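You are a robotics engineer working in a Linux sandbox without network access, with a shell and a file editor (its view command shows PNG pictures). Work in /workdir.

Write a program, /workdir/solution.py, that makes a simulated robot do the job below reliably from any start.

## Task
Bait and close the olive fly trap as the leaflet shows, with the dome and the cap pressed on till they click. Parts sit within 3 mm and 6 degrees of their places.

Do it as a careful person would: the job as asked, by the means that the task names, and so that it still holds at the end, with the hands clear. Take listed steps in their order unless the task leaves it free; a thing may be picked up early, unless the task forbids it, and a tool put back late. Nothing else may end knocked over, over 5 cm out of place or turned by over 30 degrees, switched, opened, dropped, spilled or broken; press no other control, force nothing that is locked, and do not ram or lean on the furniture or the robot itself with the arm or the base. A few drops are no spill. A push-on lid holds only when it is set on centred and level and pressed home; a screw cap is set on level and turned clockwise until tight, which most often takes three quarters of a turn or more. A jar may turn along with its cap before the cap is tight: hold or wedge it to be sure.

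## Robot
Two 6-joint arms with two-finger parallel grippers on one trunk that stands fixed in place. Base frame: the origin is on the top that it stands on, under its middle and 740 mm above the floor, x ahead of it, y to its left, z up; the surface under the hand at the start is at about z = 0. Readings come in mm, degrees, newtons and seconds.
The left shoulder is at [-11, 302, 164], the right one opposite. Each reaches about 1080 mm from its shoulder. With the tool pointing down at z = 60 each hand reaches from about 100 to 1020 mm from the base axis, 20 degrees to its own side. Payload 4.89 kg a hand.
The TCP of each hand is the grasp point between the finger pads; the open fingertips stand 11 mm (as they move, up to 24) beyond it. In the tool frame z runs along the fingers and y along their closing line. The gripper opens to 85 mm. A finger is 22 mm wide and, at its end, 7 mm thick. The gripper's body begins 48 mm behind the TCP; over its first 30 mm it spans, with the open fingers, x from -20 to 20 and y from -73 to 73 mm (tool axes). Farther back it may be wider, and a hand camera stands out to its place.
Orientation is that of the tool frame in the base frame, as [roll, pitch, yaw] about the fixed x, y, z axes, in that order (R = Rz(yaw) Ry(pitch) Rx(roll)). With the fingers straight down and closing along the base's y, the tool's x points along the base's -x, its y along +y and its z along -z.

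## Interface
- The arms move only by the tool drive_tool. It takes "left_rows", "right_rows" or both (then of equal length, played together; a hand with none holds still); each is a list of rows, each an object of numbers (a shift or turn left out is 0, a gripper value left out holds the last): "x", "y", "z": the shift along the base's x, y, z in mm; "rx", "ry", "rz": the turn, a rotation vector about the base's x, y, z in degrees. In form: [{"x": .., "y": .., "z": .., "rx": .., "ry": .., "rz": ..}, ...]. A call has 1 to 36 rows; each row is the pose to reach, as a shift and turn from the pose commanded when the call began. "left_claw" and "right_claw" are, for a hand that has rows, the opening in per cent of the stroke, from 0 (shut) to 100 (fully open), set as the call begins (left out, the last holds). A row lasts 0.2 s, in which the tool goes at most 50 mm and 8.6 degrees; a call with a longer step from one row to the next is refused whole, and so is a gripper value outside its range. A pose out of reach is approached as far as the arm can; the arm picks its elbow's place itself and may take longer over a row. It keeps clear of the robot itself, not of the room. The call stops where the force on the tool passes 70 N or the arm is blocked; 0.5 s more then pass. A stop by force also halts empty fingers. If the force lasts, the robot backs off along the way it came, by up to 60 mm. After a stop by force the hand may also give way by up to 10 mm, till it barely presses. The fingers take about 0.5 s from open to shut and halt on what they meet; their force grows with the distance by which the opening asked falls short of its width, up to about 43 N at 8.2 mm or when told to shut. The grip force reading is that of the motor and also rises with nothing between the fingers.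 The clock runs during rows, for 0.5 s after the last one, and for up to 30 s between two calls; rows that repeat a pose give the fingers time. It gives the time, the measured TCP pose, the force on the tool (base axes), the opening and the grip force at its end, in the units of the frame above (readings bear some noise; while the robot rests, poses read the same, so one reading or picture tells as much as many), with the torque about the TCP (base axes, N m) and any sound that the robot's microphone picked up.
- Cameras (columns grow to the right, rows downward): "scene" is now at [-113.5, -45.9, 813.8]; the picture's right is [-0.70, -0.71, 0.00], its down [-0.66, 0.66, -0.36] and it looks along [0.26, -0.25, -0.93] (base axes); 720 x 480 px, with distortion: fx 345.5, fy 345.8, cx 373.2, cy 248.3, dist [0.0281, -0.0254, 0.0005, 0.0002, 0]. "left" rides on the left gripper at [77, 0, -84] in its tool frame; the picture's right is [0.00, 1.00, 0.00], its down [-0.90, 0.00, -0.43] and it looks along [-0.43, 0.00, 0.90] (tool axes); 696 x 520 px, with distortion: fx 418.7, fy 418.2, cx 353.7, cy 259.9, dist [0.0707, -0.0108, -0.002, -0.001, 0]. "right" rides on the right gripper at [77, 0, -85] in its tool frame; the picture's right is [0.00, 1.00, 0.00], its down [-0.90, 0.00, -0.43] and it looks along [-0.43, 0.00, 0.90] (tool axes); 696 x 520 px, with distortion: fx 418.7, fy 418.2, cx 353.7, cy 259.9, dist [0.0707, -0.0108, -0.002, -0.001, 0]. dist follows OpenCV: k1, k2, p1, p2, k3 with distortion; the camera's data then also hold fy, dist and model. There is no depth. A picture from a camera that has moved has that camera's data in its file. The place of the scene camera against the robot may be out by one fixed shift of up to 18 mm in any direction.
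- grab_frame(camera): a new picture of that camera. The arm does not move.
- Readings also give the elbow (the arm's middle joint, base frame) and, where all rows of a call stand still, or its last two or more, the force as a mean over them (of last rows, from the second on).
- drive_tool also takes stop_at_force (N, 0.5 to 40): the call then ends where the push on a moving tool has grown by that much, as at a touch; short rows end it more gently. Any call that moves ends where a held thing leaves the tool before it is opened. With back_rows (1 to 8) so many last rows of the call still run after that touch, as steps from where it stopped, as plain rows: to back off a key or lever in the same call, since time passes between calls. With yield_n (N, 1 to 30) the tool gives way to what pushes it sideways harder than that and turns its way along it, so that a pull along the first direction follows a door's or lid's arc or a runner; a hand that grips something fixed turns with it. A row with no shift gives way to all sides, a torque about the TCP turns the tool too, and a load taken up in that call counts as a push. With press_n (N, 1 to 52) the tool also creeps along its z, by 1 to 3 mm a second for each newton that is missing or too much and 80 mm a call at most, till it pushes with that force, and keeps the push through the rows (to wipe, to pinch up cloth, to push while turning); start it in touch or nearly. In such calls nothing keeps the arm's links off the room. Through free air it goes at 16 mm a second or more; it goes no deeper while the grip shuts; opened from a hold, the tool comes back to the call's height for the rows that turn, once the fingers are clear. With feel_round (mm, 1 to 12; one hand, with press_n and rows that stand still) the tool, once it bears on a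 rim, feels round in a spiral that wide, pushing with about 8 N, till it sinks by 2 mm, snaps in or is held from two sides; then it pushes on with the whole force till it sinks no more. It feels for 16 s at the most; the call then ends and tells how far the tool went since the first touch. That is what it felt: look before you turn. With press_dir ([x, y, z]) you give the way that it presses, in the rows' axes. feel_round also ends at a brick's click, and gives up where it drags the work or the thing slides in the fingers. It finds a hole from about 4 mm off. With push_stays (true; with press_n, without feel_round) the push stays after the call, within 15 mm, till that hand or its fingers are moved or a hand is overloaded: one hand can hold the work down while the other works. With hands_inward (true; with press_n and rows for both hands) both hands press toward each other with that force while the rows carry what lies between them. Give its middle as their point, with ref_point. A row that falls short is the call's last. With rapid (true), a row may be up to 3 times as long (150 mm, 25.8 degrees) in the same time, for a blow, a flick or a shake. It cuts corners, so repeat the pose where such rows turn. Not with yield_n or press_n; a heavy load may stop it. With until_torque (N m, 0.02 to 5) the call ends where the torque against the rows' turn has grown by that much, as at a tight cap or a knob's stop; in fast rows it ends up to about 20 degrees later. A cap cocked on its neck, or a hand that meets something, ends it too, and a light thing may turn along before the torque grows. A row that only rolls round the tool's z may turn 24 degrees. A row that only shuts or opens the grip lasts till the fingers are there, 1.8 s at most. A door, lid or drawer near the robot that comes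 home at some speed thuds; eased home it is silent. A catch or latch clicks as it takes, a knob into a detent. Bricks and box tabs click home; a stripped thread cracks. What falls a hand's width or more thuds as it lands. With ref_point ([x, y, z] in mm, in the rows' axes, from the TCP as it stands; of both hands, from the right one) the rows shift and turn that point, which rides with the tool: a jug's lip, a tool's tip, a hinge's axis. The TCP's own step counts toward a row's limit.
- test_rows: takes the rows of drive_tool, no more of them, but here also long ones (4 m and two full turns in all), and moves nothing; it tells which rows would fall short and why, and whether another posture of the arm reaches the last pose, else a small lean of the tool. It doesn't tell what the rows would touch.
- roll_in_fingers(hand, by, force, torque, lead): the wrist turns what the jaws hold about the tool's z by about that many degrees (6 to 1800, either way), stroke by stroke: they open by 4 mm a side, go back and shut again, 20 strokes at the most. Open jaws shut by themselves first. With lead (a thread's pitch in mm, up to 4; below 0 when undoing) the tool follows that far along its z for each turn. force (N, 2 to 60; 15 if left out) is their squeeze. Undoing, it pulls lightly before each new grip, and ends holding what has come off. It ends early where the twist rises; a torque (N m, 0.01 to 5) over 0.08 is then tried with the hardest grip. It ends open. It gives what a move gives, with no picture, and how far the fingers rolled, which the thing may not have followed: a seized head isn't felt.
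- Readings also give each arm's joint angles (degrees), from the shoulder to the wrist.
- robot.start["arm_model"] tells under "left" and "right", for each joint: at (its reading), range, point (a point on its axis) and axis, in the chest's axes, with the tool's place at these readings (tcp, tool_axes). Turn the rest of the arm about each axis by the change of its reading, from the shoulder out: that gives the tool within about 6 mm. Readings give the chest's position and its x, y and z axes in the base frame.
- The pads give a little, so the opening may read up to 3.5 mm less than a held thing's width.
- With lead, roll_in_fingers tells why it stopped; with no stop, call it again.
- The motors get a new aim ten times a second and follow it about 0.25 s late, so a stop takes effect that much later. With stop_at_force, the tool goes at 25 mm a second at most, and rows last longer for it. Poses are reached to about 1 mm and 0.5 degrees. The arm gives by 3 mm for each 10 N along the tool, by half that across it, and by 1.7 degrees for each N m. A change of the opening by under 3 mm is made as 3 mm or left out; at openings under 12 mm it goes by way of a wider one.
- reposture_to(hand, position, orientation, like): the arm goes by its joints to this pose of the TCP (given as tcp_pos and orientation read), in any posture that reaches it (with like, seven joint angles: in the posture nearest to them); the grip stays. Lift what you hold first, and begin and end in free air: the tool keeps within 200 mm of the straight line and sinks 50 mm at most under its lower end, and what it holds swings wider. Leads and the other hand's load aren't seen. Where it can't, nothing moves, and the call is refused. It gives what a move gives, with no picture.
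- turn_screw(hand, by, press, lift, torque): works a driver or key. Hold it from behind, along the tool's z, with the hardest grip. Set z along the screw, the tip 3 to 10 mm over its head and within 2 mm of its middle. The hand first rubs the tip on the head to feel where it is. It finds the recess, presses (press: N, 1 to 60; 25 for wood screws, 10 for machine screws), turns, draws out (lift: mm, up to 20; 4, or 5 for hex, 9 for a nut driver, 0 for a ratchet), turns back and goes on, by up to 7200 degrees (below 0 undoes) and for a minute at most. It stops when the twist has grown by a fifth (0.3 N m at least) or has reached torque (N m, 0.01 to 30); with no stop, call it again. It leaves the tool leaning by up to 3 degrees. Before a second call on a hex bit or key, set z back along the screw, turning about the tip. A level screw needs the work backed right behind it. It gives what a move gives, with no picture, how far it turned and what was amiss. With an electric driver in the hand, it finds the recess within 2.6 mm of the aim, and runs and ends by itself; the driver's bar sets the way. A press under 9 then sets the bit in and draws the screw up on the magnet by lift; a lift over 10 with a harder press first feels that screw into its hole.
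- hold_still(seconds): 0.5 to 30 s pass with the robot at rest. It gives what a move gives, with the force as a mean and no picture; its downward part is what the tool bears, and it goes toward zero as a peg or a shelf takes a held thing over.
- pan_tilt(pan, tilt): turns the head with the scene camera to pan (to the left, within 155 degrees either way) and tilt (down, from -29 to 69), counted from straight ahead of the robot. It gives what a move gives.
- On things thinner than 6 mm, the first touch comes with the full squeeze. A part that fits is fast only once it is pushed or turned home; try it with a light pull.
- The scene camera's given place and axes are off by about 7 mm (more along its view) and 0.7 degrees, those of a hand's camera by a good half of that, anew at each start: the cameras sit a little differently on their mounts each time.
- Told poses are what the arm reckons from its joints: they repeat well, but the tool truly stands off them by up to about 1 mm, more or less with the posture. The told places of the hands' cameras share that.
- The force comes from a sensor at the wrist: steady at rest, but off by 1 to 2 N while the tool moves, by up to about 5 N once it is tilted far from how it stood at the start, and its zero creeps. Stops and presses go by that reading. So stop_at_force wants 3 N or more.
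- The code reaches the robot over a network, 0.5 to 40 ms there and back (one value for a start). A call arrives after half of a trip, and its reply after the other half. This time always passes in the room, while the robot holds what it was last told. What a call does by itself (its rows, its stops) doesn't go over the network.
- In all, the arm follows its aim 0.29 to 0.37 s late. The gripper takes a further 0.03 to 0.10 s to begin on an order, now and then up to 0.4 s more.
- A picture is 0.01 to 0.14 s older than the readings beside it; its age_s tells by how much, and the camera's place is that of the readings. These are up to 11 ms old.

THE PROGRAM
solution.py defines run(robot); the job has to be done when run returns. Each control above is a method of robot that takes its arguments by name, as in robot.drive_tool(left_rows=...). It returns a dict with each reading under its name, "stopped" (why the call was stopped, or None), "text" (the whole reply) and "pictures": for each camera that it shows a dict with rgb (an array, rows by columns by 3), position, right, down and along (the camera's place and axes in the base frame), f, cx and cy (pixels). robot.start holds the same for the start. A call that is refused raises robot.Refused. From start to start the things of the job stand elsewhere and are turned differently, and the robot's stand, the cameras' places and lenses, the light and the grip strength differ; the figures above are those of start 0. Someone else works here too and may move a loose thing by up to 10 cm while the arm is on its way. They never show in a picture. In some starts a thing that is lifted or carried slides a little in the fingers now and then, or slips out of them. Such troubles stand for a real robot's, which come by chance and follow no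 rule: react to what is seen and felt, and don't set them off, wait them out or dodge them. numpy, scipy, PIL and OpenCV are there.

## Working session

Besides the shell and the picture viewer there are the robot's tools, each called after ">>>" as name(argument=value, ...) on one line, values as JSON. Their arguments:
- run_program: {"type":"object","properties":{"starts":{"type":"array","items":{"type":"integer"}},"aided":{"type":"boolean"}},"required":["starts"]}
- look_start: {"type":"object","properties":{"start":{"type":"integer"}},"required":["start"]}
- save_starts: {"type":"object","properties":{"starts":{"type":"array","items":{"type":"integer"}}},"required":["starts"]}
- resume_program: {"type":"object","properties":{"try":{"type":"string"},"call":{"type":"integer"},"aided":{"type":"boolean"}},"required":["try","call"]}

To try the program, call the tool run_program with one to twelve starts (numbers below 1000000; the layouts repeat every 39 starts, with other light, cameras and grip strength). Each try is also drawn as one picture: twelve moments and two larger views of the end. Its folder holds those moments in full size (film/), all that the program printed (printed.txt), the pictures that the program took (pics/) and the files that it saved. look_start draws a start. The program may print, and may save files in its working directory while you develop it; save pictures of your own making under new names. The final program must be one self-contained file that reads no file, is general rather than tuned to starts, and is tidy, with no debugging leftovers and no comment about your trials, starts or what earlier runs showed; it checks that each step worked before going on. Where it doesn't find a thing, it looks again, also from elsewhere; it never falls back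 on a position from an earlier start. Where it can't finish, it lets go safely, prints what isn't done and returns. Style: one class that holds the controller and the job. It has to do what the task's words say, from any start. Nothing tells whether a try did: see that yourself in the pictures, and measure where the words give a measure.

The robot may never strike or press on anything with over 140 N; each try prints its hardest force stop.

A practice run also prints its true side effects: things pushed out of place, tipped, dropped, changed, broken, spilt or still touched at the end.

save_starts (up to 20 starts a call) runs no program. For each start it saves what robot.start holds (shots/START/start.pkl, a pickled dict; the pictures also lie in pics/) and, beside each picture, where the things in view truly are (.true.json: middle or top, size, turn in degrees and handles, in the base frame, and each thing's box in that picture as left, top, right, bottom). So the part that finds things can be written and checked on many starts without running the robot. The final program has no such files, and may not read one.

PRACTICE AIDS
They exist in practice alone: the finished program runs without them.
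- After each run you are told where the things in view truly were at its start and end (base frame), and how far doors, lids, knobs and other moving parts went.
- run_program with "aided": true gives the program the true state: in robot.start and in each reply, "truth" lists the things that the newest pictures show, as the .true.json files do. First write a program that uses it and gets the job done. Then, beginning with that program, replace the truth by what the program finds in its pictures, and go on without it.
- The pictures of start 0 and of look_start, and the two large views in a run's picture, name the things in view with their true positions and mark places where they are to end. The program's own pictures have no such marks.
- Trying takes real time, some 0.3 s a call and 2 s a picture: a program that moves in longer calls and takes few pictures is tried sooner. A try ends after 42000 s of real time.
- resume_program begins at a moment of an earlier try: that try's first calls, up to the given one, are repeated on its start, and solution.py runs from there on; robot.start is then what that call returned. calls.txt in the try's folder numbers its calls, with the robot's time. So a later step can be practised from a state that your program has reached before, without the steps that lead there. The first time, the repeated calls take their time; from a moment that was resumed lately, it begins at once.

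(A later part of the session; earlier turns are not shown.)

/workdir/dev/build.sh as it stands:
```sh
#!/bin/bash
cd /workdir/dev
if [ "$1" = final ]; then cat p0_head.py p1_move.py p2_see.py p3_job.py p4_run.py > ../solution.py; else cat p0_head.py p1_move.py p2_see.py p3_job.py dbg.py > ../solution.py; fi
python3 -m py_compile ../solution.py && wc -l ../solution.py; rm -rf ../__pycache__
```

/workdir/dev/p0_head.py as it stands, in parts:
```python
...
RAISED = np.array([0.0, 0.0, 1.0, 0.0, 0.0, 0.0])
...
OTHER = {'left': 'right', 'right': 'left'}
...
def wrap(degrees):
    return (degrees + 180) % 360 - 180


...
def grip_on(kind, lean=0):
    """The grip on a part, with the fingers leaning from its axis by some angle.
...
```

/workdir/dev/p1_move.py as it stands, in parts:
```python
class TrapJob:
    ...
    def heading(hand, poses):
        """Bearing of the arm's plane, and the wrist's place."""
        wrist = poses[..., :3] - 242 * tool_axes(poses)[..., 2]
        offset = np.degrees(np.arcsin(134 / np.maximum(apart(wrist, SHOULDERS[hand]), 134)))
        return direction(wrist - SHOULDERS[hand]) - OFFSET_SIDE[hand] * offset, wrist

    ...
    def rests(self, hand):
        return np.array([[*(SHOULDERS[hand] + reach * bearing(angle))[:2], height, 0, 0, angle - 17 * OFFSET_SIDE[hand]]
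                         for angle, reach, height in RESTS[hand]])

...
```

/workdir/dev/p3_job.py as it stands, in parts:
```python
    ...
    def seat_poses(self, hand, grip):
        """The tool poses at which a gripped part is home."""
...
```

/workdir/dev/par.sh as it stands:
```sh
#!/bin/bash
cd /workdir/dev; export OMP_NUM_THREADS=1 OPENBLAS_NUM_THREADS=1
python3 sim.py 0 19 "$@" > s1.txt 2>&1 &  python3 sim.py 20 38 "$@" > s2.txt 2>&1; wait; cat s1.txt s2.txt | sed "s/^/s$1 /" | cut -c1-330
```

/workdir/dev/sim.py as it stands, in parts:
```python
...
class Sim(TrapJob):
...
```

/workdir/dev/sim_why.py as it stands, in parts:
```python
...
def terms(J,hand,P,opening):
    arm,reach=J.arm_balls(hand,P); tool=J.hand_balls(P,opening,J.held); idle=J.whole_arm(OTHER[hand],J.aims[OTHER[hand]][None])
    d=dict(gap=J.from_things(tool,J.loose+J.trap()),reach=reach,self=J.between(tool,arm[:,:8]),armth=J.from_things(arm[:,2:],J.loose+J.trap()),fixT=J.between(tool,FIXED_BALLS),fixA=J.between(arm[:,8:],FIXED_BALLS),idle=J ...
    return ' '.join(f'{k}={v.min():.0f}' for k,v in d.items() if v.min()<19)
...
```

```bash
cd /workdir/dev && cat > t9.py <<'E'
import sys; sys.argv=sys.argv[:1]
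from sim_why import *
for n,sd in ((16,3),(16,5),(24,4)):
    J=Sim(n,sd,0); J.leaflet=J.tl; J.bowl=J.tb; J.cups=J.tc; J.loose=[]; print(J.tb.foot,J.tc)
    g=grip_on('tablet')
    for h in ('left','right'):
        J.aims[OTHER[h]]=J.rests(OTHER[h])[0 if h=='right' else 4]
        for p in J.seat_poses(h,g):
            print('  ',h,p,terms(J,h,p[None],36),'| +50',terms(J,h,p[None]+50*RAISED,36),'| +80',terms(J,h,p[None]+80*RAISED,36), 'twist',wrap(p[5]-J.heading(h,p)[0]).round())
E
python3 t9.py | sed 's/gap=-*[0-9]* *//g'; python3 sim_why.py 7:1 17:1 37:4 8:5 2>&1 | cut -c1-260
```

```text
[ 318. -425.    0.] [-37.  83. 203.]
   left [ 351. -450.   39.    0.    0.  -37.] reach=-10 | +50 reach=-18 | +80 reach=-25 twist 26.0
   left [ 323. -384.   39.    0.    0.   83.] | +50  | +80  twist 146.0
   left [ 280. -441.   39.    0.    0. -157.] reach=19 | +50 reach=10 | +80 reach=3 twist -90.0
   right [ 351. -450.   39.    0.    0.  -37.] | +50  | +80  twist -4.0
   right [ 323. -384.   39.    0.    0.   83.] reach=13 | +50  | +80  twist 105.0
   right [ 280. -441.   39.    0.    0. -157.] reach=-25 fixA=11 | +50 reach=17 | +80  twist -115.0
[ 304. -472.    0.] [ 53. 173. 293.]
   left [ 329. -440.   39.    0.    0.   53.] reach=7 | +50 reach=-2 | +80 reach=-9 twist 117.0
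   left [ 263. -467.   39.    0.    0. -187.] reach=-3 | +50 reach=-11 | +80 reach=-18 twist -118.0
   left [ 320. -510.   39.    0.    0.  -67.] reach=-58 | +50 reach=-66 | +80 reach=-73 twist -1.0
   right [ 329. -440.   39.    0.    0.   53.] reach=17 | +50  | +80  twist 87.0
   right [ 263. -467.   39.    0.    0. -187.] reach=-34 fixA=3 | +50 reach=10 | +80  twist -134.0
   right [ 320. -510.   39.    0.    0.  -67.] | +50  | +80  twist -19.0
[ 272. -415.    0.] [ 44. 164. 284.]
   left [ 301. -387.   39.    0.    0.   44.] | +50  | +80  twist 108.0
   left [ 233. -404.   39.    0.    0. -196.] | +50  | +80  twist -127.0
   left [ 282. -455.   39.    0.    0.  -76.] reach=5 | +50 reach=-4 | +80 reach=-11 twist -9.0
   right [ 301. -387.   39.    0.    0.   44.] reach=-6 | +50  | +80  twist 70.0
   right [ 233. -404.   39.    0.    0. -196.] reach=-51 self=-8 fixA=-11 | +50 reach=-1 self=-7 | +80 self=-7 twist -151.0
   right [ 282. -455.   39.    0.    0.  -76.] reach=-22 self=15 fixA=14 | +50 self=15 | +80  twist -30.0
== 7:1
 NOWAY in ['approach', 'pick', 'fetch'] ['Rt', 'Rt', 'Rt', 'Ld', 'Lb', 'Ll'] left from [ 454. -215.  214.    0.    0.  -45.] idle [ 215. -199.  600.    0.    0.   38.] goals 5 swing (-168, 168) bowl [ 454. -215.] start: 
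   goal [ 508. -352.  182.    0.    0.  315.] reach=-19 | line reach=-47 | curve reach=-47 | route False
   goal [ 508. -352.  182.    0.    0.  330.] reach=-19 | line reach=-47 | curve reach=-47 | route False
== 17:1
 NOWAY in ['approach', 'pick', 'fetch'] ['Rt', 'Rt'] right from [162. 220.  89.   0.   0. 139.] idle [364. 116. 620.   0.   0. -28.] goals 5 swing (-168, 168) bowl [193. 193.] start: 
   goal [239. 453. 151.   0.   0.  75.] reach=-8 | line reach=-45 | curve reach=-45 | route False
   goal [239. 453. 151.   0.   0.  90.] reach=-8 | line reach=-45 | curve reach=-45 | route False
== 37:4
 NOWAY in ['approach', 'pick', 'fetch'] ['Rt'] right from [157.  80.  89.   0.   0.  65.] idle [364. 116. 620.   0.   0. -28.] goals 8 swing (-168, 168) bowl [140.  43.] start: 
   goal [ 51. 234. 151.   0.   0.  60.] idle=-45 | line idle=-48 | curve idle=-48 | route True
   goal [ 51. 234. 151.   0.   0.  45.] idle=-47 | line idle=-48 | curve idle=-48 | route True
 NOWAY in ['approach', 'pick', 'bring'] ['Rt', 'Rt'] right from [164.  10.  89.   0.   0. -55.] idle [251. 229. 620.   0.   0. -28.] goals 8 swing (-168, 168) bowl [140.  43.] start: 
   goal [ 53. 236. 152.   0.   0. 315.] idle=-75 | line idle=-39 | curve idle=-39 | route True
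   goal [ 53. 236. 152.   0.   0. 330.] idle=-58 | line idle=-40 | curve idle=-40 | route True
== 8:5
 NOWAY in ['approach', 'pick', 'fetch'] ['Rt', 'Rt', 'Rt', 'Rd', 'Lb', 'Ll'] left from [ 323. -140.  214.    0.    0.  -15.] idle [ 215. -199.  600.    0.    0.   38.] goals 5 swing (-168, 168) bowl [ 323. -140.] start: 
   goal [ 281. -444.  182.    0.    0.  345.] reach=-17 | line reach=-45 | curve reach=-45 | route False
   goal [ 281. -444.  182.    0.    0.    0.] reach=-17 | line reach=-45 | curve reach=-45 | route False
```

```bash
cd /workdir/dev && for s in 1 2; do ./par.sh $s 1 | grep -E "BAD|\['|m-"; done; ./par.sh 0 1 | head -50 | cut -c1-100 | awk 'NR%3==0'; ./build.sh
```

```text
s1 4 OK  [cap 132 [ 383. -527.]] Rt Lt Rt0>0 Lt Lc90>90 Lc55>0 Ld Lb Ll Lc rows 991 m1  21s ['there is no clear way for the arm.']
s1 7 OK  [tablet 90 [ 249. -226.]] Rt Rt Rt-45>0 Lt Ld Lb Ll Rc rows 797 m9  26s ['there is no clear way for the arm.']
s1 9 BAD [basket 180 [ 17. -98.]] Rt Rt Lt Ld rows 563 m18  2s ['no hand can get at the basket.', 'Not done: basket, lure, cap.']
s1 12 OK  [tablet 90 [141. 148.]] Rt Rt90>90 Rt-15>0 Rt Rt55>0 Rt Rd Rb Rl Rc rows 893 m16  34s ['there is no clear way for the arm.']
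s1 16 BAD [basket 180 [ 229. -201.]] Rt Rt Lt0>0 Rt Rd rows 690 m19  3s ['no hand can get at the basket.', 'Not done: basket, lure, cap.']
s1 17 BAD [basket 180 [259. 509.]] Rt Rt Rt-15>0 Rt Rd rows 544 m4  4s ['there is no clear way for the arm.', 'no hand can get at the basket.', 'Not done: basket, lure, cap.']
s1 23 OK  [tablet 90 [ 92. -63.]] Rt Lt Lt55>0 Lt Rd Rb Rl Rc rows 853 m-0  2s ['there is no clear way for the arm.']
s1 27 OK  [cap 132 [ 326. -448.]] Lt Lt Lt-15>0 Lt Lc-110>90 Lc-45>0 Ld Lb Ll Lc rows 942 m3  17s ['there is no clear way for the arm.']
s1 29 BAD [basket 180 [ 458. -186.]] Rt Rt Rt Rd rows 459 m26  1s ['no hand can get at the basket.', 'Not done: basket, lure, cap.']
s1 34 BAD [dome 126 [ 291. -337.]] Rt Rt Lt Rd90>0 rows 505 m-7 ('rise', 'right', array([ 297., -414.,   55.,   -0.,  -36.,   95.])) 224s ['there is no clear way for the arm.', 'Not done: dome, basket, lure, cap.']
Still running in the background as job /tmp/bash_jobs.1000/6d262666fb13 (pid 4648).
```

>>> run_program(starts=[7,12,13,16,19,20,24,27], aided=true)

```text
start 7: the program ran to its end; ended at 321 s after 280 calls; force stops 0; side effects: none; picture: runs/020_start7/film.png
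truly, at the start (base frame, mm): fly trap bowl middle [454.0, -215.0, 22.0], turned 78.0 degrees; bait tablet middle [301.0, -124.0, 11.0], turned -174.0 degrees; bait tablet middle [337.0, 158.0, 11.0], turned 15.0 degrees; bait tablet middle [203.0, -213.0, 11.0], turned 169.0 degrees; lure basket middle [269.0, -40.0, 19.0], turned -178.0 degrees; scent lure middle [246.0, -161.0, 22.0], turned 94.0 degrees; clear trap dome middle [219.0, -369.0, 48.0], turned 45.0 degrees; hanger cap middle [446.0, -402.0, 29.0], turned 90.0 degrees; leaflet middle [657.0, -115.0, 133.0], turned -87.0 degrees; taped carton of refills middle [630.0, -510.0, 55.0], turned -95.0 degrees; coil of garden wire middle [630.0, 300.0, 10.0], turned -90.0 degrees
truly, at the end (base frame, mm): fly trap bowl middle [454.0, -215.0, 22.0], turned 78.0 degrees; bait tablet middle [441.0, -173.0, 15.0], turned -126.0 degrees; bait tablet middle [425.0, -247.0, 15.0], turned 112.0 degrees; lure basket middle [454.0, -216.0, 118.0], turned -177.0 degrees; scent lure middle [455.0, -215.0, 125.0], turned 95.0 degrees; clear trap dome middle [454.0, -215.0, 82.0], turned 48.0 degrees; hanger cap middle [454.0, -215.0, 147.0], turned 73.0 degrees; leaflet middle [657.0, -115.0, 133.0], turned -87.0 degrees; taped carton of refills middle [630.0, -510.0, 55.0], turned -95.0 degrees
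The trap is baited and closed.
calls 280 pics 50 real 360 fmax 30

start 12: the program ran to its end; ended at 347 s after 330 calls; force stops 0; side effects: none; picture: runs/020_start12/film.png
truly, at the start (base frame, mm): fly trap bowl middle [384.0, 281.0, 22.0], turned -129.0 degrees; bait tablet middle [146.0, 138.0, 11.0], turned 102.0 degrees; bait tablet middle [295.0, 400.0, 11.0], turned -89.0 degrees; bait tablet middle [258.0, 310.0, 11.0], turned -10.0 degrees; lure basket middle [117.0, 226.0, 19.0], turned -114.0 degrees; scent lure middle [201.0, 122.0, 22.0], turned 10.0 degrees; clear trap dome middle [169.0, -43.0, 48.0], turned 149.0 degrees; hanger cap middle [311.0, -169.0, 29.0], turned -154.0 degrees; coil of garden wire middle [630.0, 600.0, 10.0], turned -90.0 degrees; leaflet middle [659.0, 218.0, 133.0], turned -91.0 degrees
truly, at the end (base frame, mm): fly trap bowl middle [386.0, 281.0, 22.0], turned -129.0 degrees; bait tablet middle [352.0, 308.0, 15.0], turned -51.0 degrees; bait tablet middle [378.0, 237.0, 15.0], turned -126.0 degrees; scent lure middle [387.0, 280.0, 125.0], turned 2.0 degrees; clear trap dome middle [386.0, 281.0, 82.0], turned 139.0 degrees; hanger cap middle [386.0, 281.0, 147.0], turned -128.0 degrees; leaflet middle [659.0, 218.0, 133.0], turned -91.0 degrees
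Setback: there is no clear way for the arm.
The trap is baited and closed.
calls 330 pics 52 real 397 fmax 27

start 13: the program ran to its end; ended at 391 s after 339 calls; force stops 0; side effects: none; picture: runs/020_start13/film.png
truly, at the start (base frame, mm): fly trap bowl middle [298.0, -383.0, 22.0], turned 26.0 degrees; bait tablet middle [361.0, -33.0, 11.0], turned -11.0 degrees; bait tablet middle [254.0, -175.0, 11.0], turned 129.0 degrees; bait tablet middle [-3.0, -259.0, 11.0], turned 178.0 degrees; lure basket middle [263.0, 28.0, 19.0], turned -145.0 degrees; scent lure middle [219.0, -137.0, 22.0], turned -4.0 degrees; clear trap dome middle [447.0, -278.0, 48.0], turned -137.0 degrees; hanger cap middle [433.0, -456.0, 29.0], turned -151.0 degrees; leaflet middle [539.0, -18.0, 133.0], turned -45.0 degrees
truly, at the end (base frame, mm): fly trap bowl middle [298.0, -382.0, 22.0], turned 26.0 degrees; bait tablet middle [323.0, -346.0, 15.0], turned 30.0 degrees; bait tablet middle [318.0, -422.0, 15.0], turned -39.0 degrees; bait tablet middle [254.0, -379.0, 15.0], turned 99.0 degrees; lure basket middle [299.0, -381.0, 118.0], turned -132.0 degrees; clear trap dome middle [298.0, -382.0, 82.0], turned -157.0 degrees; hanger cap middle [298.0, -382.0, 147.0], turned -94.0 degrees
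Setback: there is no clear way for the arm.
The trap is baited and closed.
calls 339 pics 59 real 417 fmax 26

start 16: the program ran to its end; ended at 193 s after 198 calls; force stops 0; side effects: none; picture: runs/020_start16/film.png
truly, at the start (base frame, mm): fly trap bowl middle [318.0, -425.0, 22.0], turned -96.0 degrees; bait tablet middle [195.0, -124.0, 11.0], turned -4.0 degrees; bait tablet middle [250.0, -77.0, 11.0], turned -38.0 degrees; lure basket middle [229.0, -201.0, 19.0], turned 60.0 degrees; scent lure middle [272.0, -9.0, 22.0], turned -7.0 degrees; clear trap dome middle [409.0, -168.0, 48.0], turned 155.0 degrees; hanger cap middle [443.0, -331.0, 29.0], turned 49.0 degrees; leaflet middle [530.0, 45.0, 133.0], turned -46.0 degrees
truly, at the end (base frame, mm): fly trap bowl middle [318.0, -425.0, 22.0], turned -96.0 degrees; bait tablet middle [344.0, -389.0, 15.0], turned 65.0 degrees; bait tablet middle [222.0, -315.0, 11.0], turned 60.0 degrees; bait tablet middle [336.0, -466.0, 15.0], turned -165.0 degrees; lure basket middle [229.0, -201.0, 19.0], turned 60.0 degrees; scent lure middle [272.0, -9.0, 22.0], turned -7.0 degrees; clear trap dome middle [409.0, -168.0, 48.0], turned 155.0 degrees; hanger cap middle [443.0, -331.0, 29.0], turned 49.0 degrees; leaflet middle [530.0, 45.0, 133.0], turned -46.0 degrees; coil of garden wire middle [233.0, 304.0, 10.0], turned -45.0 degrees
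Setback: there is no clear way for the arm.
Setback: there is no clear way for the arm.
Setback: there is no clear way for the arm.
Setback: there is no clear way for the arm.
Setback: there is no clear way for the arm.
Setback: there is no clear way for the arm.
Setback: there is no clear way for the arm.
Setback: there is no clear way for the arm.
Setback: there is no clear way for the arm.
Setback: there is no clear way for the arm.
Setback: there is no clear way for the arm.
Setback: there is no clear way for the arm.
Setback: there is no clear way for the arm.
Setback: there is no clear way for the arm.
Setback: there is no clear way for the arm.
Not done: tablet, dome, basket, lure, cap.
calls 198 pics 65 real 248 fmax 6

start 19: the program ran to its end; ended at 114 s after 372 calls; force stops 0; side effects: none; picture: runs/020_start19/film.png
truly, at the start (base frame, mm): fly trap bowl middle [234.0, -225.0, 22.0], turned 117.0 degrees; bait tablet middle [397.0, -154.0, 11.0], turned -17.0 degrees; bait tablet middle [358.0, -327.0, 11.0], turned 18.0 degrees; lure basket middle [91.0, -95.0, 19.0], turned 98.0 degrees; scent lure middle [370.0, -104.0, 22.0], turned 118.0 degrees; clear trap dome middle [415.0, -519.0, 48.0], turned -149.0 degrees; hanger cap middle [539.0, -314.0, 29.0], turned -107.0 degrees; leaflet middle [502.0, 66.0, 133.0], turned -49.0 degrees
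truly, at the end (base frame, mm): fly trap bowl middle [234.0, -225.0, 22.0], turned 117.0 degrees; bait tablet middle [397.0, -154.0, 11.0], turned -17.0 degrees; bait tablet middle [358.0, -327.0, 11.0], turned 18.0 degrees; bait tablet middle [162.0, -379.0, 11.0], turned -15.0 degrees; lure basket middle [91.0, -95.0, 19.0], turned 98.0 degrees; scent lure middle [370.0, -104.0, 22.0], turned 118.0 degrees; clear trap dome middle [415.0, -519.0, 48.0], turned -149.0 degrees; hanger cap middle [539.0, -314.0, 29.0], turned -107.0 degrees
Setback: there is no clear way for the arm.
Setback: there is no clear way for the arm.
Setback: there is no clear way for the arm.
Setback: there is no clear way for the arm.
Setback: there is no clear way for the arm.
Setback: there is no clear way for the arm.
Setback: there is no clear way for the arm.
Setback: there is no clear way for the arm.
Setback: there is no clear way for the arm.
Setback: there is no clear way for the arm.
Setback: there is no clear way for the arm.
Setback: there is no clear way for the arm.
Setback: there is no clear way for the arm.
Setback: there is no clear way for the arm.
Setback: there is no clear way for the arm.
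Not done: tablet, tablet, tablet, dome, basket, lure, cap.
calls 372 pics 54 real 198 fmax 1

start 20: the program ran to its end; ended at 342 s after 298 calls; force stops 0; side effects: none; picture: runs/020_start20/film.png
truly, at the start (base frame, mm): fly trap bowl middle [188.0, -253.0, 22.0], turned 73.0 degrees; bait tablet middle [405.0, -285.0, 11.0], turned -73.0 degrees; bait tablet middle [247.0, 46.0, 11.0], turned 1.0 degrees; bait tablet middle [145.0, 47.0, 11.0], turned -70.0 degrees; lure basket middle [374.0, -128.0, 19.0], turned 67.0 degrees; scent lure middle [309.0, -139.0, 22.0], turned 136.0 degrees; clear trap dome middle [325.0, -411.0, 48.0], turned -109.0 degrees; hanger cap middle [559.0, -354.0, 29.0], turned -87.0 degrees; leaflet middle [514.0, 19.0, 133.0], turned -38.0 degrees
truly, at the end (base frame, mm): fly trap bowl middle [236.0, -218.0, 22.0], turned 72.0 degrees; bait tablet middle [278.0, -231.0, 15.0], turned -97.0 degrees; bait tablet middle [204.0, -247.0, 15.0], turned 161.0 degrees; bait tablet middle [227.0, -175.0, 15.0], turned 47.0 degrees; clear trap dome middle [236.0, -218.0, 82.0], turned -96.0 degrees; hanger cap middle [236.0, -218.0, 147.0], turned -52.0 degrees; leaflet middle [514.0, 19.0, 133.0], turned -38.0 degrees
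Setback: the views of the bowl do not agree.
The trap is baited and closed.
calls 298 pics 56 real 381 fmax 25

start 24: the program ran to its end; ended at 194 s after 178 calls; force stops 0; side effects: none; picture: runs/020_start24/film.png
truly, at the start (base frame, mm): fly trap bowl middle [239.0, -393.0, 22.0], turned -36.0 degrees; bait tablet middle [116.0, -176.0, 11.0], turned 45.0 degrees; bait tablet middle [372.0, -255.0, 11.0], turned -179.0 degrees; bait tablet middle [183.0, -247.0, 11.0], turned 63.0 degrees; lure basket middle [286.0, -38.0, 19.0], turned 154.0 degrees; scent lure middle [284.0, -284.0, 22.0], turned 102.0 degrees; clear trap dome middle [542.0, -474.0, 48.0], turned -106.0 degrees; hanger cap middle [241.0, -124.0, 29.0], turned 94.0 degrees; leaflet middle [484.0, 56.0, 133.0], turned -47.0 degrees
truly, at the end (base frame, mm): fly trap bowl middle [238.0, -393.0, 22.0], turned -36.0 degrees; bait tablet middle [220.0, -353.0, 15.0], turned -75.0 degrees; bait tablet middle [282.0, -398.0, 15.0], turned -66.0 degrees; bait tablet middle [212.0, -429.0, 15.0], turned -64.0 degrees; lure basket middle [286.0, -38.0, 19.0], turned 154.0 degrees; scent lure middle [284.0, -284.0, 22.0], turned 102.0 degrees; clear trap dome middle [489.0, -395.0, 48.0], turned -101.0 degrees; hanger cap middle [241.0, -124.0, 29.0], turned 94.0 degrees; leaflet middle [484.0, 56.0, 133.0], turned -47.0 degrees; taped carton of refills middle [806.0, -269.0, 55.0], turned -50.0 degrees
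Setback: the dome slipped out of the fingers.
Traceback (most recent call last):
  File "solution.py", line 1229, in set_down
    yaw = self.travel(poses + RAISED * 60, depth=60)[5]
          ~~~~~~~~~~~^^^^^^^^^^^^^^^^^^^^^^^^^^^^^^^
  File "solution.py", line 460, in travel
    self.follow(way, opening)
    ~~~~~~~~~~~^^^^^^^^^^^^^^
  File "solution.py", line 432, in follow
    if not self.drive(np.r_[poses, [poses[-1]] * 2], opening):
           ~~~~~~~~~~^^^^^^^^^^^^^^^^^^^^^^^^^^^^^^^^^^^^^^^^
  File "solution.py", line 424, in drive
    raise Setback(f'the {kind} slipped out of the fingers')
<run_path>.Setback: the dome slipped out of the fingers

During handling of the above exception, another exception occurred:

Traceback (most recent call last):
  File "solution.py", line 1420, in take_stock
    super().take_stock(v); s.say('   stock',' '.join(f'{p.kind}({p.foot[0]:.0f},{p.foot[1]:.0f})~{p.doubt:.0f}' for p in [s.bowl]+s.loose if p))
    ~~~~~~~~~~~~~~~~~~^^^
  File "solution.py", line 861, in take_stock
    seen = [part for kind in sorted(set(STEPS[len(self.done):])) for part in self.sightings(view, kind)]
                                                                             ~~~~~~~~~~~~~~^^^^^^^^^^^^
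  File "solution.py", line 830, in sightings
    for part in self.spot(view, kind, floor):
                ~~~~~~~~~^^^^^^^^^^^^^^^^^^^
  File "solution.py", line 614, in spot
    found = [self.likeliest(view, ways_to_rest(kind, np.r_[middle(p)[:2], floor]) + [p])[0]
             ~~~~~~~~~~~~~~~~~~~~~~~~~~~~~~~~~~~~~~~~~~~~~~~~~~~~~~~~~~~~~~~~~~~~~~~~~~~^^^
IndexError: list index out of range
calls 178 pics 35 real 201 fmax 7

start 27: the program ran to its end; ended at 290 s after 280 calls; force stops 0; side effects: none; picture: runs/020_start27/film.png
truly, at the start (base frame, mm): fly trap bowl middle [190.0, -301.0, 22.0], turned 0.0 degrees; bait tablet middle [211.0, -53.0, 11.0], turned -103.0 degrees; bait tablet middle [249.0, -29.0, 11.0], turned 106.0 degrees; bait tablet middle [77.0, -222.0, 11.0], turned -174.0 degrees; lure basket middle [49.0, -76.0, 19.0], turned 81.0 degrees; scent lure middle [199.0, -139.0, 22.0], turned -26.0 degrees; clear trap dome middle [390.0, -103.0, 48.0], turned 41.0 degrees; hanger cap middle [316.0, -437.0, 29.0], turned 127.0 degrees; leaflet middle [509.0, 45.0, 133.0], turned -46.0 degrees; taped carton of refills middle [806.0, -269.0, 55.0], turned -50.0 degrees
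truly, at the end (base frame, mm): fly trap bowl middle [190.0, -301.0, 22.0], turned 0.0 degrees; bait tablet middle [229.0, -279.0, 15.0], turned -89.0 degrees; bait tablet middle [152.0, -279.0, 15.0], turned -135.0 degrees; bait tablet middle [189.0, -346.0, 15.0], turned -40.0 degrees; lure basket middle [49.0, -76.0, 19.0], turned 81.0 degrees; scent lure middle [199.0, -139.0, 22.0], turned -26.0 degrees; clear trap dome middle [390.0, -103.0, 48.0], turned 41.0 degrees; hanger cap middle [316.0, -437.0, 29.0], turned 127.0 degrees
Setback: there is no clear way for the arm.
Setback: there is no clear way for the arm.
Setback: there is no clear way for the arm.
Setback: there is no clear way for the arm.
Setback: there is no clear way for the arm.
Setback: there is no clear way for the arm.
Setback: there is no clear way for the arm.
Setback: there is no clear way for the arm.
Setback: there is no clear way for the arm.
Setback: there is no clear way for the arm.
Setback: there is no clear way for the arm.
Setback: there is no clear way for the arm.
Setback: there is no clear way for the arm.
Setback: there is no clear way for the arm.
Setback: there is no clear way for the arm.
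Not done: dome, basket, lure, cap.
calls 280 pics 86 real 327 fmax 8
```

```bash
cat /tmp/bash_jobs.1000/6d262666fb13/rc 2>/dev/null; kill -- -$(cat /tmp/bash_jobs.1000/6d262666fb13/pid) 2>/dev/null; ps aux | grep -c sim.py; cd /workdir/dev; wc -l p*.py dbg.py; cat p0_head.py
```

```text
1
  223 p0_head.py
  286 p1_move.py
  304 p2_see.py
  591 p3_job.py
    2 p4_run.py
   24 plan_test.py
   25 plot.py
   54 dbg.py
 1509 total
"""Bait and close the olive fly trap.

Tablets go into the bowl's cups, the dome is snapped on, basket and lure go into its neck and
the cap is snapped on. Lengths are in mm, angles in degrees and forces in N.

Every part is a turned shape, so its pose is a foot (the middle of its underside) and an axis.
A grip is such a pose in the tool's frame. A tool pose is x, y, z, two leans and a yaw; with no
lean the fingers point straight down and the hand's camera stands on the side opposite the yaw.
"""
from contextlib import contextmanager, suppress
from functools import lru_cache
from itertools import product
from types import SimpleNamespace

import cv2
import numpy as np
from scipy.optimize import least_squares
from scipy.spatial.transform import Rotation

UP = np.array([0.0, 0.0, 1.0])
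RAISED = np.array([0.0, 0.0, 1.0, 0.0, 0.0, 0.0])
DOWN = np.diag([-1.0, 1.0, -1.0])
YAWS = np.arange(0, 360, 15)

# The robot: shoulders, the side to which each arm is offset, and balls that cover fixed parts.
SHOULDERS = {'left': np.array([60.0, 420.0, 164.0]), 'right': np.array([60.0, -420.0, 164.0])}
OFFSET_SIDE = {'left': -1, 'right': 1}
HOUSING, HOUSING_RADIUS = (75, 150), 78
OTHER = {'left': 'right', 'right': 'left'}
FIXED_BALLS = np.array(
    [(0, 0, 15, 64), (0, 0, 65, 45), (38, 0, 96, 28), (-65, 0, 96, 48)]
    + [((107 - z) / 8, 0, z, 32) for z in range(110, 860, 45)]
    + [(60, y, z, r) for y in (420, -420) for z, r in ((15, 80), (65, 80), (115, 70), (164, 72))], float)
# Rest poses, as bearing and distance from the shoulder, and height.
RESTS = {'left': [(-45, 430, 620), (-45, 270, 620)],
         'right': [(b, 460, 450) for b in (15, -25, -65, -105, -145)]
         + [(b, reach, 600) for b in (55, 35, 15, -25, -65, -105) for reach in (460, 270)]}

# Half sections (radius, height), running outward along the underside and back over the top.
SECTIONS = {
    'bowl': [(26.7, 0), (61, 0), (64.7, 8), (66.3, 34), (62.5, 34), (62, 42), (61.2, 42.8),
             (58.8, 43), (57.5, 4), (29, 4), (18.2, 42), (15.1, 42)],
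    'cup': [(13.6, 0), (13.6, 7.8), (12, 7.8), (10.6, 6.6), (10.6, 0)],
    'tablet': [(0, 0), (9, 0), (10, 1), (10, 21), (9, 22), (0, 22)],
    'dome': [(64, 0), (66.6, 0), (66.8, 11.6), (63.5, 31), (61.2, 46.2), (48.5, 63.7), (22, 73),
             (22, 82), (26.6, 82), (26.6, 85.3), (22, 85.3), (22, 93.3), (20.4, 95.3), (16, 95),
             (15.9, 71.3)],
    'basket': [(0, 0), (12.8, 0), (14.6, 1.5), (14.6, 30), (21, 30), (21, 38), (12.2, 38),
               (12.2, 4), (0, 4)],
    'lure': [(0, 0), (8.4, 0), (10, 1.5), (10, 42.5), (8.4, 44), (0, 44)],
    'cap': [(22, 0), (26.3, 0), (26.1, 30), (24.1, 34.7), (0, 39), (0, 30), (22, 30)],
}
CUP_RING = 44
LOOP_HEIGHT, LOOP_RADIUS, LOOP_WIRE = 46.5, 10.25, 2.6
COLOURS = {'bowl': 'yellow', 'tablet': 'white', 'dome': 'white', 'basket': 'green',
           'lure': 'red', 'cap': 'green'}
STEPS = ('tablet', 'tablet', 'tablet', 'dome', 'basket', 'lure', 'cap')
# Where a part is gripped: its width there, the height over its foot, and the depth in the fingers.
GRIPS = {'tablet': (20, 15, 5), 'dome': (44, 91, 5), 'basket': (42, 36, 5), 'lure': (20, 41, 5), 'cap': (52, 17, 5)}
LEANING_GRIPS = {'tablet': (20, 11.5, 0.5), 'dome': (53, 84.5, 5), 'basket': (42, 34, 5), 'lure': (20, 24, 0.5),
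                 'cap': (52, 19, 5)}
UPENDED_GRIPS = {**LEANING_GRIPS, 'basket': (29, 14, 5)}
# The tilts at which a part can come to rest after a fall.
FALLS = {'bowl': (), 'tablet': (90,), 'lure': (90,), 'basket': (77, 180), 'cap': (90, 132), 'dome': (126, 135, 180)}
# Height of each part's foot when it is home, and of the rim that it has to pass.
SEATS = {'bowl': (0, 0), 'tablet': (4, 12), 'dome': (34, 43), 'basket': (99, 129),
         'lure': (103, 137), 'cap': (118, 129)}
SNAPS = ('dome', 'cap')


class Setback(Exception):
    """A step did not work out."""


class NoWay(Setback):
    """The working arm cannot get to where it is needed."""


def turn(axis, degrees):
    """Rotation matrix about an axis."""
    return Rotation.from_rotvec(np.multiply(axis, degrees), degrees=True).as_matrix()


def unit(vector):
    return vector / (np.linalg.norm(vector, axis=-1, keepdims=True) + 1e-9)


def bearing(degrees):
    """Level unit vector, or one for each angle."""
    angle = np.radians(degrees)
    return np.stack([np.cos(angle), np.sin(angle), 0 * angle], -1)


def direction(vector):
    """Angle of a vector seen from above."""
    return np.degrees(np.arctan2(vector[..., 1], vector[..., 0]))


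def apart(a, b):
    """Level distance between places."""
    return np.linalg.norm(np.asarray(a)[..., :2] - np.asarray(b)[..., :2], axis=-1)


def wrap(degrees):
    return (degrees + 180) % 360 - 180


def slant(axis):
    """Smallest turn, as a rotation vector, that takes the vertical to the axis."""
    return unit(np.cross(UP, axis) + [1e-7, 0, 0]) * np.degrees(np.arccos(np.clip(axis[2], -1, 1)))


def upright_to(axis):
    return turn(slant(axis), 1)


def tool_axes(pose):
    """The tool's axes at a pose, or at each of several."""
    return turn(UP, pose[..., 5:]) @ turn(pose[..., 3:] * [1, 1, 0], 1) @ DOWN


def tool_pose(place, axes):
    tipped = slant(-axes[:, 2])
    yaw = direction(-turn(tipped, -1) @ axes[:, 0])
    return np.r_[place, (turn(UP, -yaw) @ tipped)[:2], yaw]


def fingertip(opening):
    """How far the fingertips stand beyond the TCP."""
    return np.sqrt(56.8 ** 2 - (opening / 2 - 5.5) ** 2) - 32.1


def part_at(kind, foot, axis=UP, squeeze=np.eye(3)):
    return SimpleNamespace(kind=kind, foot=np.array(foot, float), axis=np.array(axis, float), squeeze=squeeze)


def extent(kind):
    """Radius and height."""
    return np.max(SECTIONS[kind], axis=0)


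def middle(part):
    return part.foot + part.axis * extent(part.kind)[1] / 2


def tilt_of(part):
    return np.linalg.norm(slant(part.axis))


def resting(kind, place, tilt=0, azimuth=0):
    """A part that is tipped toward a bearing and rests with its middle over a place."""
    axis = turn(bearing(azimuth + 90), tilt) @ UP
    lowest = np.min(SECTIONS[kind] @ np.array([-np.hypot(*axis[:2]), axis[2]]))
    return part_at(kind, place - axis * [1, 1, 0] * extent(kind)[1] / 2 - lowest * UP, axis)


def ways_to_rest(kind, place):
    return [resting(kind, place, tilt, azimuth) for tilt in (0,) + FALLS[kind]
            for azimuth in range(0, 360, 30 if tilt % 180 else 360)]


def surface(part, step):
    """Points round each corner of a part's section, some degrees apart."""
    rings = [r * bearing(np.arange(0, 360, step)) + z * UP for r, z in SECTIONS[part.kind]]
    return part.foot + np.concatenate(rings) @ upright_to(part.axis).T


@lru_cache(None)
def distance_map(kind):
    """Distance from a part's hull, by height (from 100 under its foot) and radius."""
    section = SECTIONS[kind] + [(0, 0)] + [(LOOP_RADIUS + LOOP_WIRE, 58), (0, 60)] * (kind == 'cap')
    hull = cv2.convexHull(np.int32(section + [(0, extent(kind)[1])]) + [0, 100])
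    return cv2.distanceTransform(cv2.fillConvexPoly(np.ones((320, 200), np.uint8), hull, 0), cv2.DIST_L2, 5)


def distance_from(part, points):
    height = (points - part.foot) @ part.axis
    radius = np.sqrt(np.maximum(((points - part.foot) ** 2).sum(-1) - height ** 2, 0))
    return distance_map(part.kind)[np.clip(height + 100.5, 0, 319).astype(int), np.clip(radius + 0.5, 0, 199).astype(int)]


def grip_on(kind, lean=0):
    """The grip on a part, with the fingers leaning from its axis by some angle.

    Tablets sit off centre, so that the fingers clear the bowl's wall. A grip also tells the bearing
    of the cap's loop, whether it is fit for seating the part, and at what tilt to set it down if not.
    """
    width, height, depth = (UPENDED_GRIPS if abs(lean) > 100 else LEANING_GRIPS if lean else GRIPS)[kind]
    axis = (turn([0, 1, 0], lean) @ DOWN).T @ UP
    pad = np.array([-3 * (kind == 'tablet' and not lean), 0, fingertip(width) - depth])
    grip = part_at(kind, pad - axis * height, axis)
    grip.width, grip.lean, grip.loop, grip.sound, grip.tilt = width, lean, 0, not lean, 0
    return grip


def standing(grip, foot, yaws, tilt=0):
    """Tool poses, one for each yaw, at which a gripped part has its foot at a place, tipped toward the yaw."""
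    poses = np.zeros((len(yaws), 6))
    poses[:, 3:5], poses[:, 5] = [0, tilt] - slant(DOWN @ grip.axis)[:2], yaws
    poses[:, :3] = foot - tool_axes(poses) @ grip.foot
    return poses


def taking(grip, part):
    """Tool poses at which a grip takes a part as it rests, with the fingers closing level."""
    tilt = tilt_of(part)
    if tilt < 1:
        return standing(grip, part.foot, YAWS)
    yaws = YAWS if tilt > 179 else direction(part.axis)[None]
    ends = [(part.foot, yaws, tilt)]
    if part.kind in ('tablet', 'lure'):
        ends.append((2 * middle(part) - part.foot, yaws + 180, 180 - tilt))
    poses = np.concatenate([standing(grip, foot, yaws + 180 * (sign < 0), sign * tilt)
                            for foot, yaws, tilt in ends for sign in (1, -1)])
    return poses[abs(poses[:, 4]) < abs(poses[:, 4]).min() + 45]


def setting(grip, place, yaws=YAWS):
    """Tool poses at which a gripped part comes to rest at a place."""
    tilt = -np.sign(grip.lean) * grip.tilt
    return standing(grip, np.array([resting(grip.kind, place, grip.tilt, yaw + 180 * (tilt < 0)).foot for yaw in yaws]), yaws, tilt)
```

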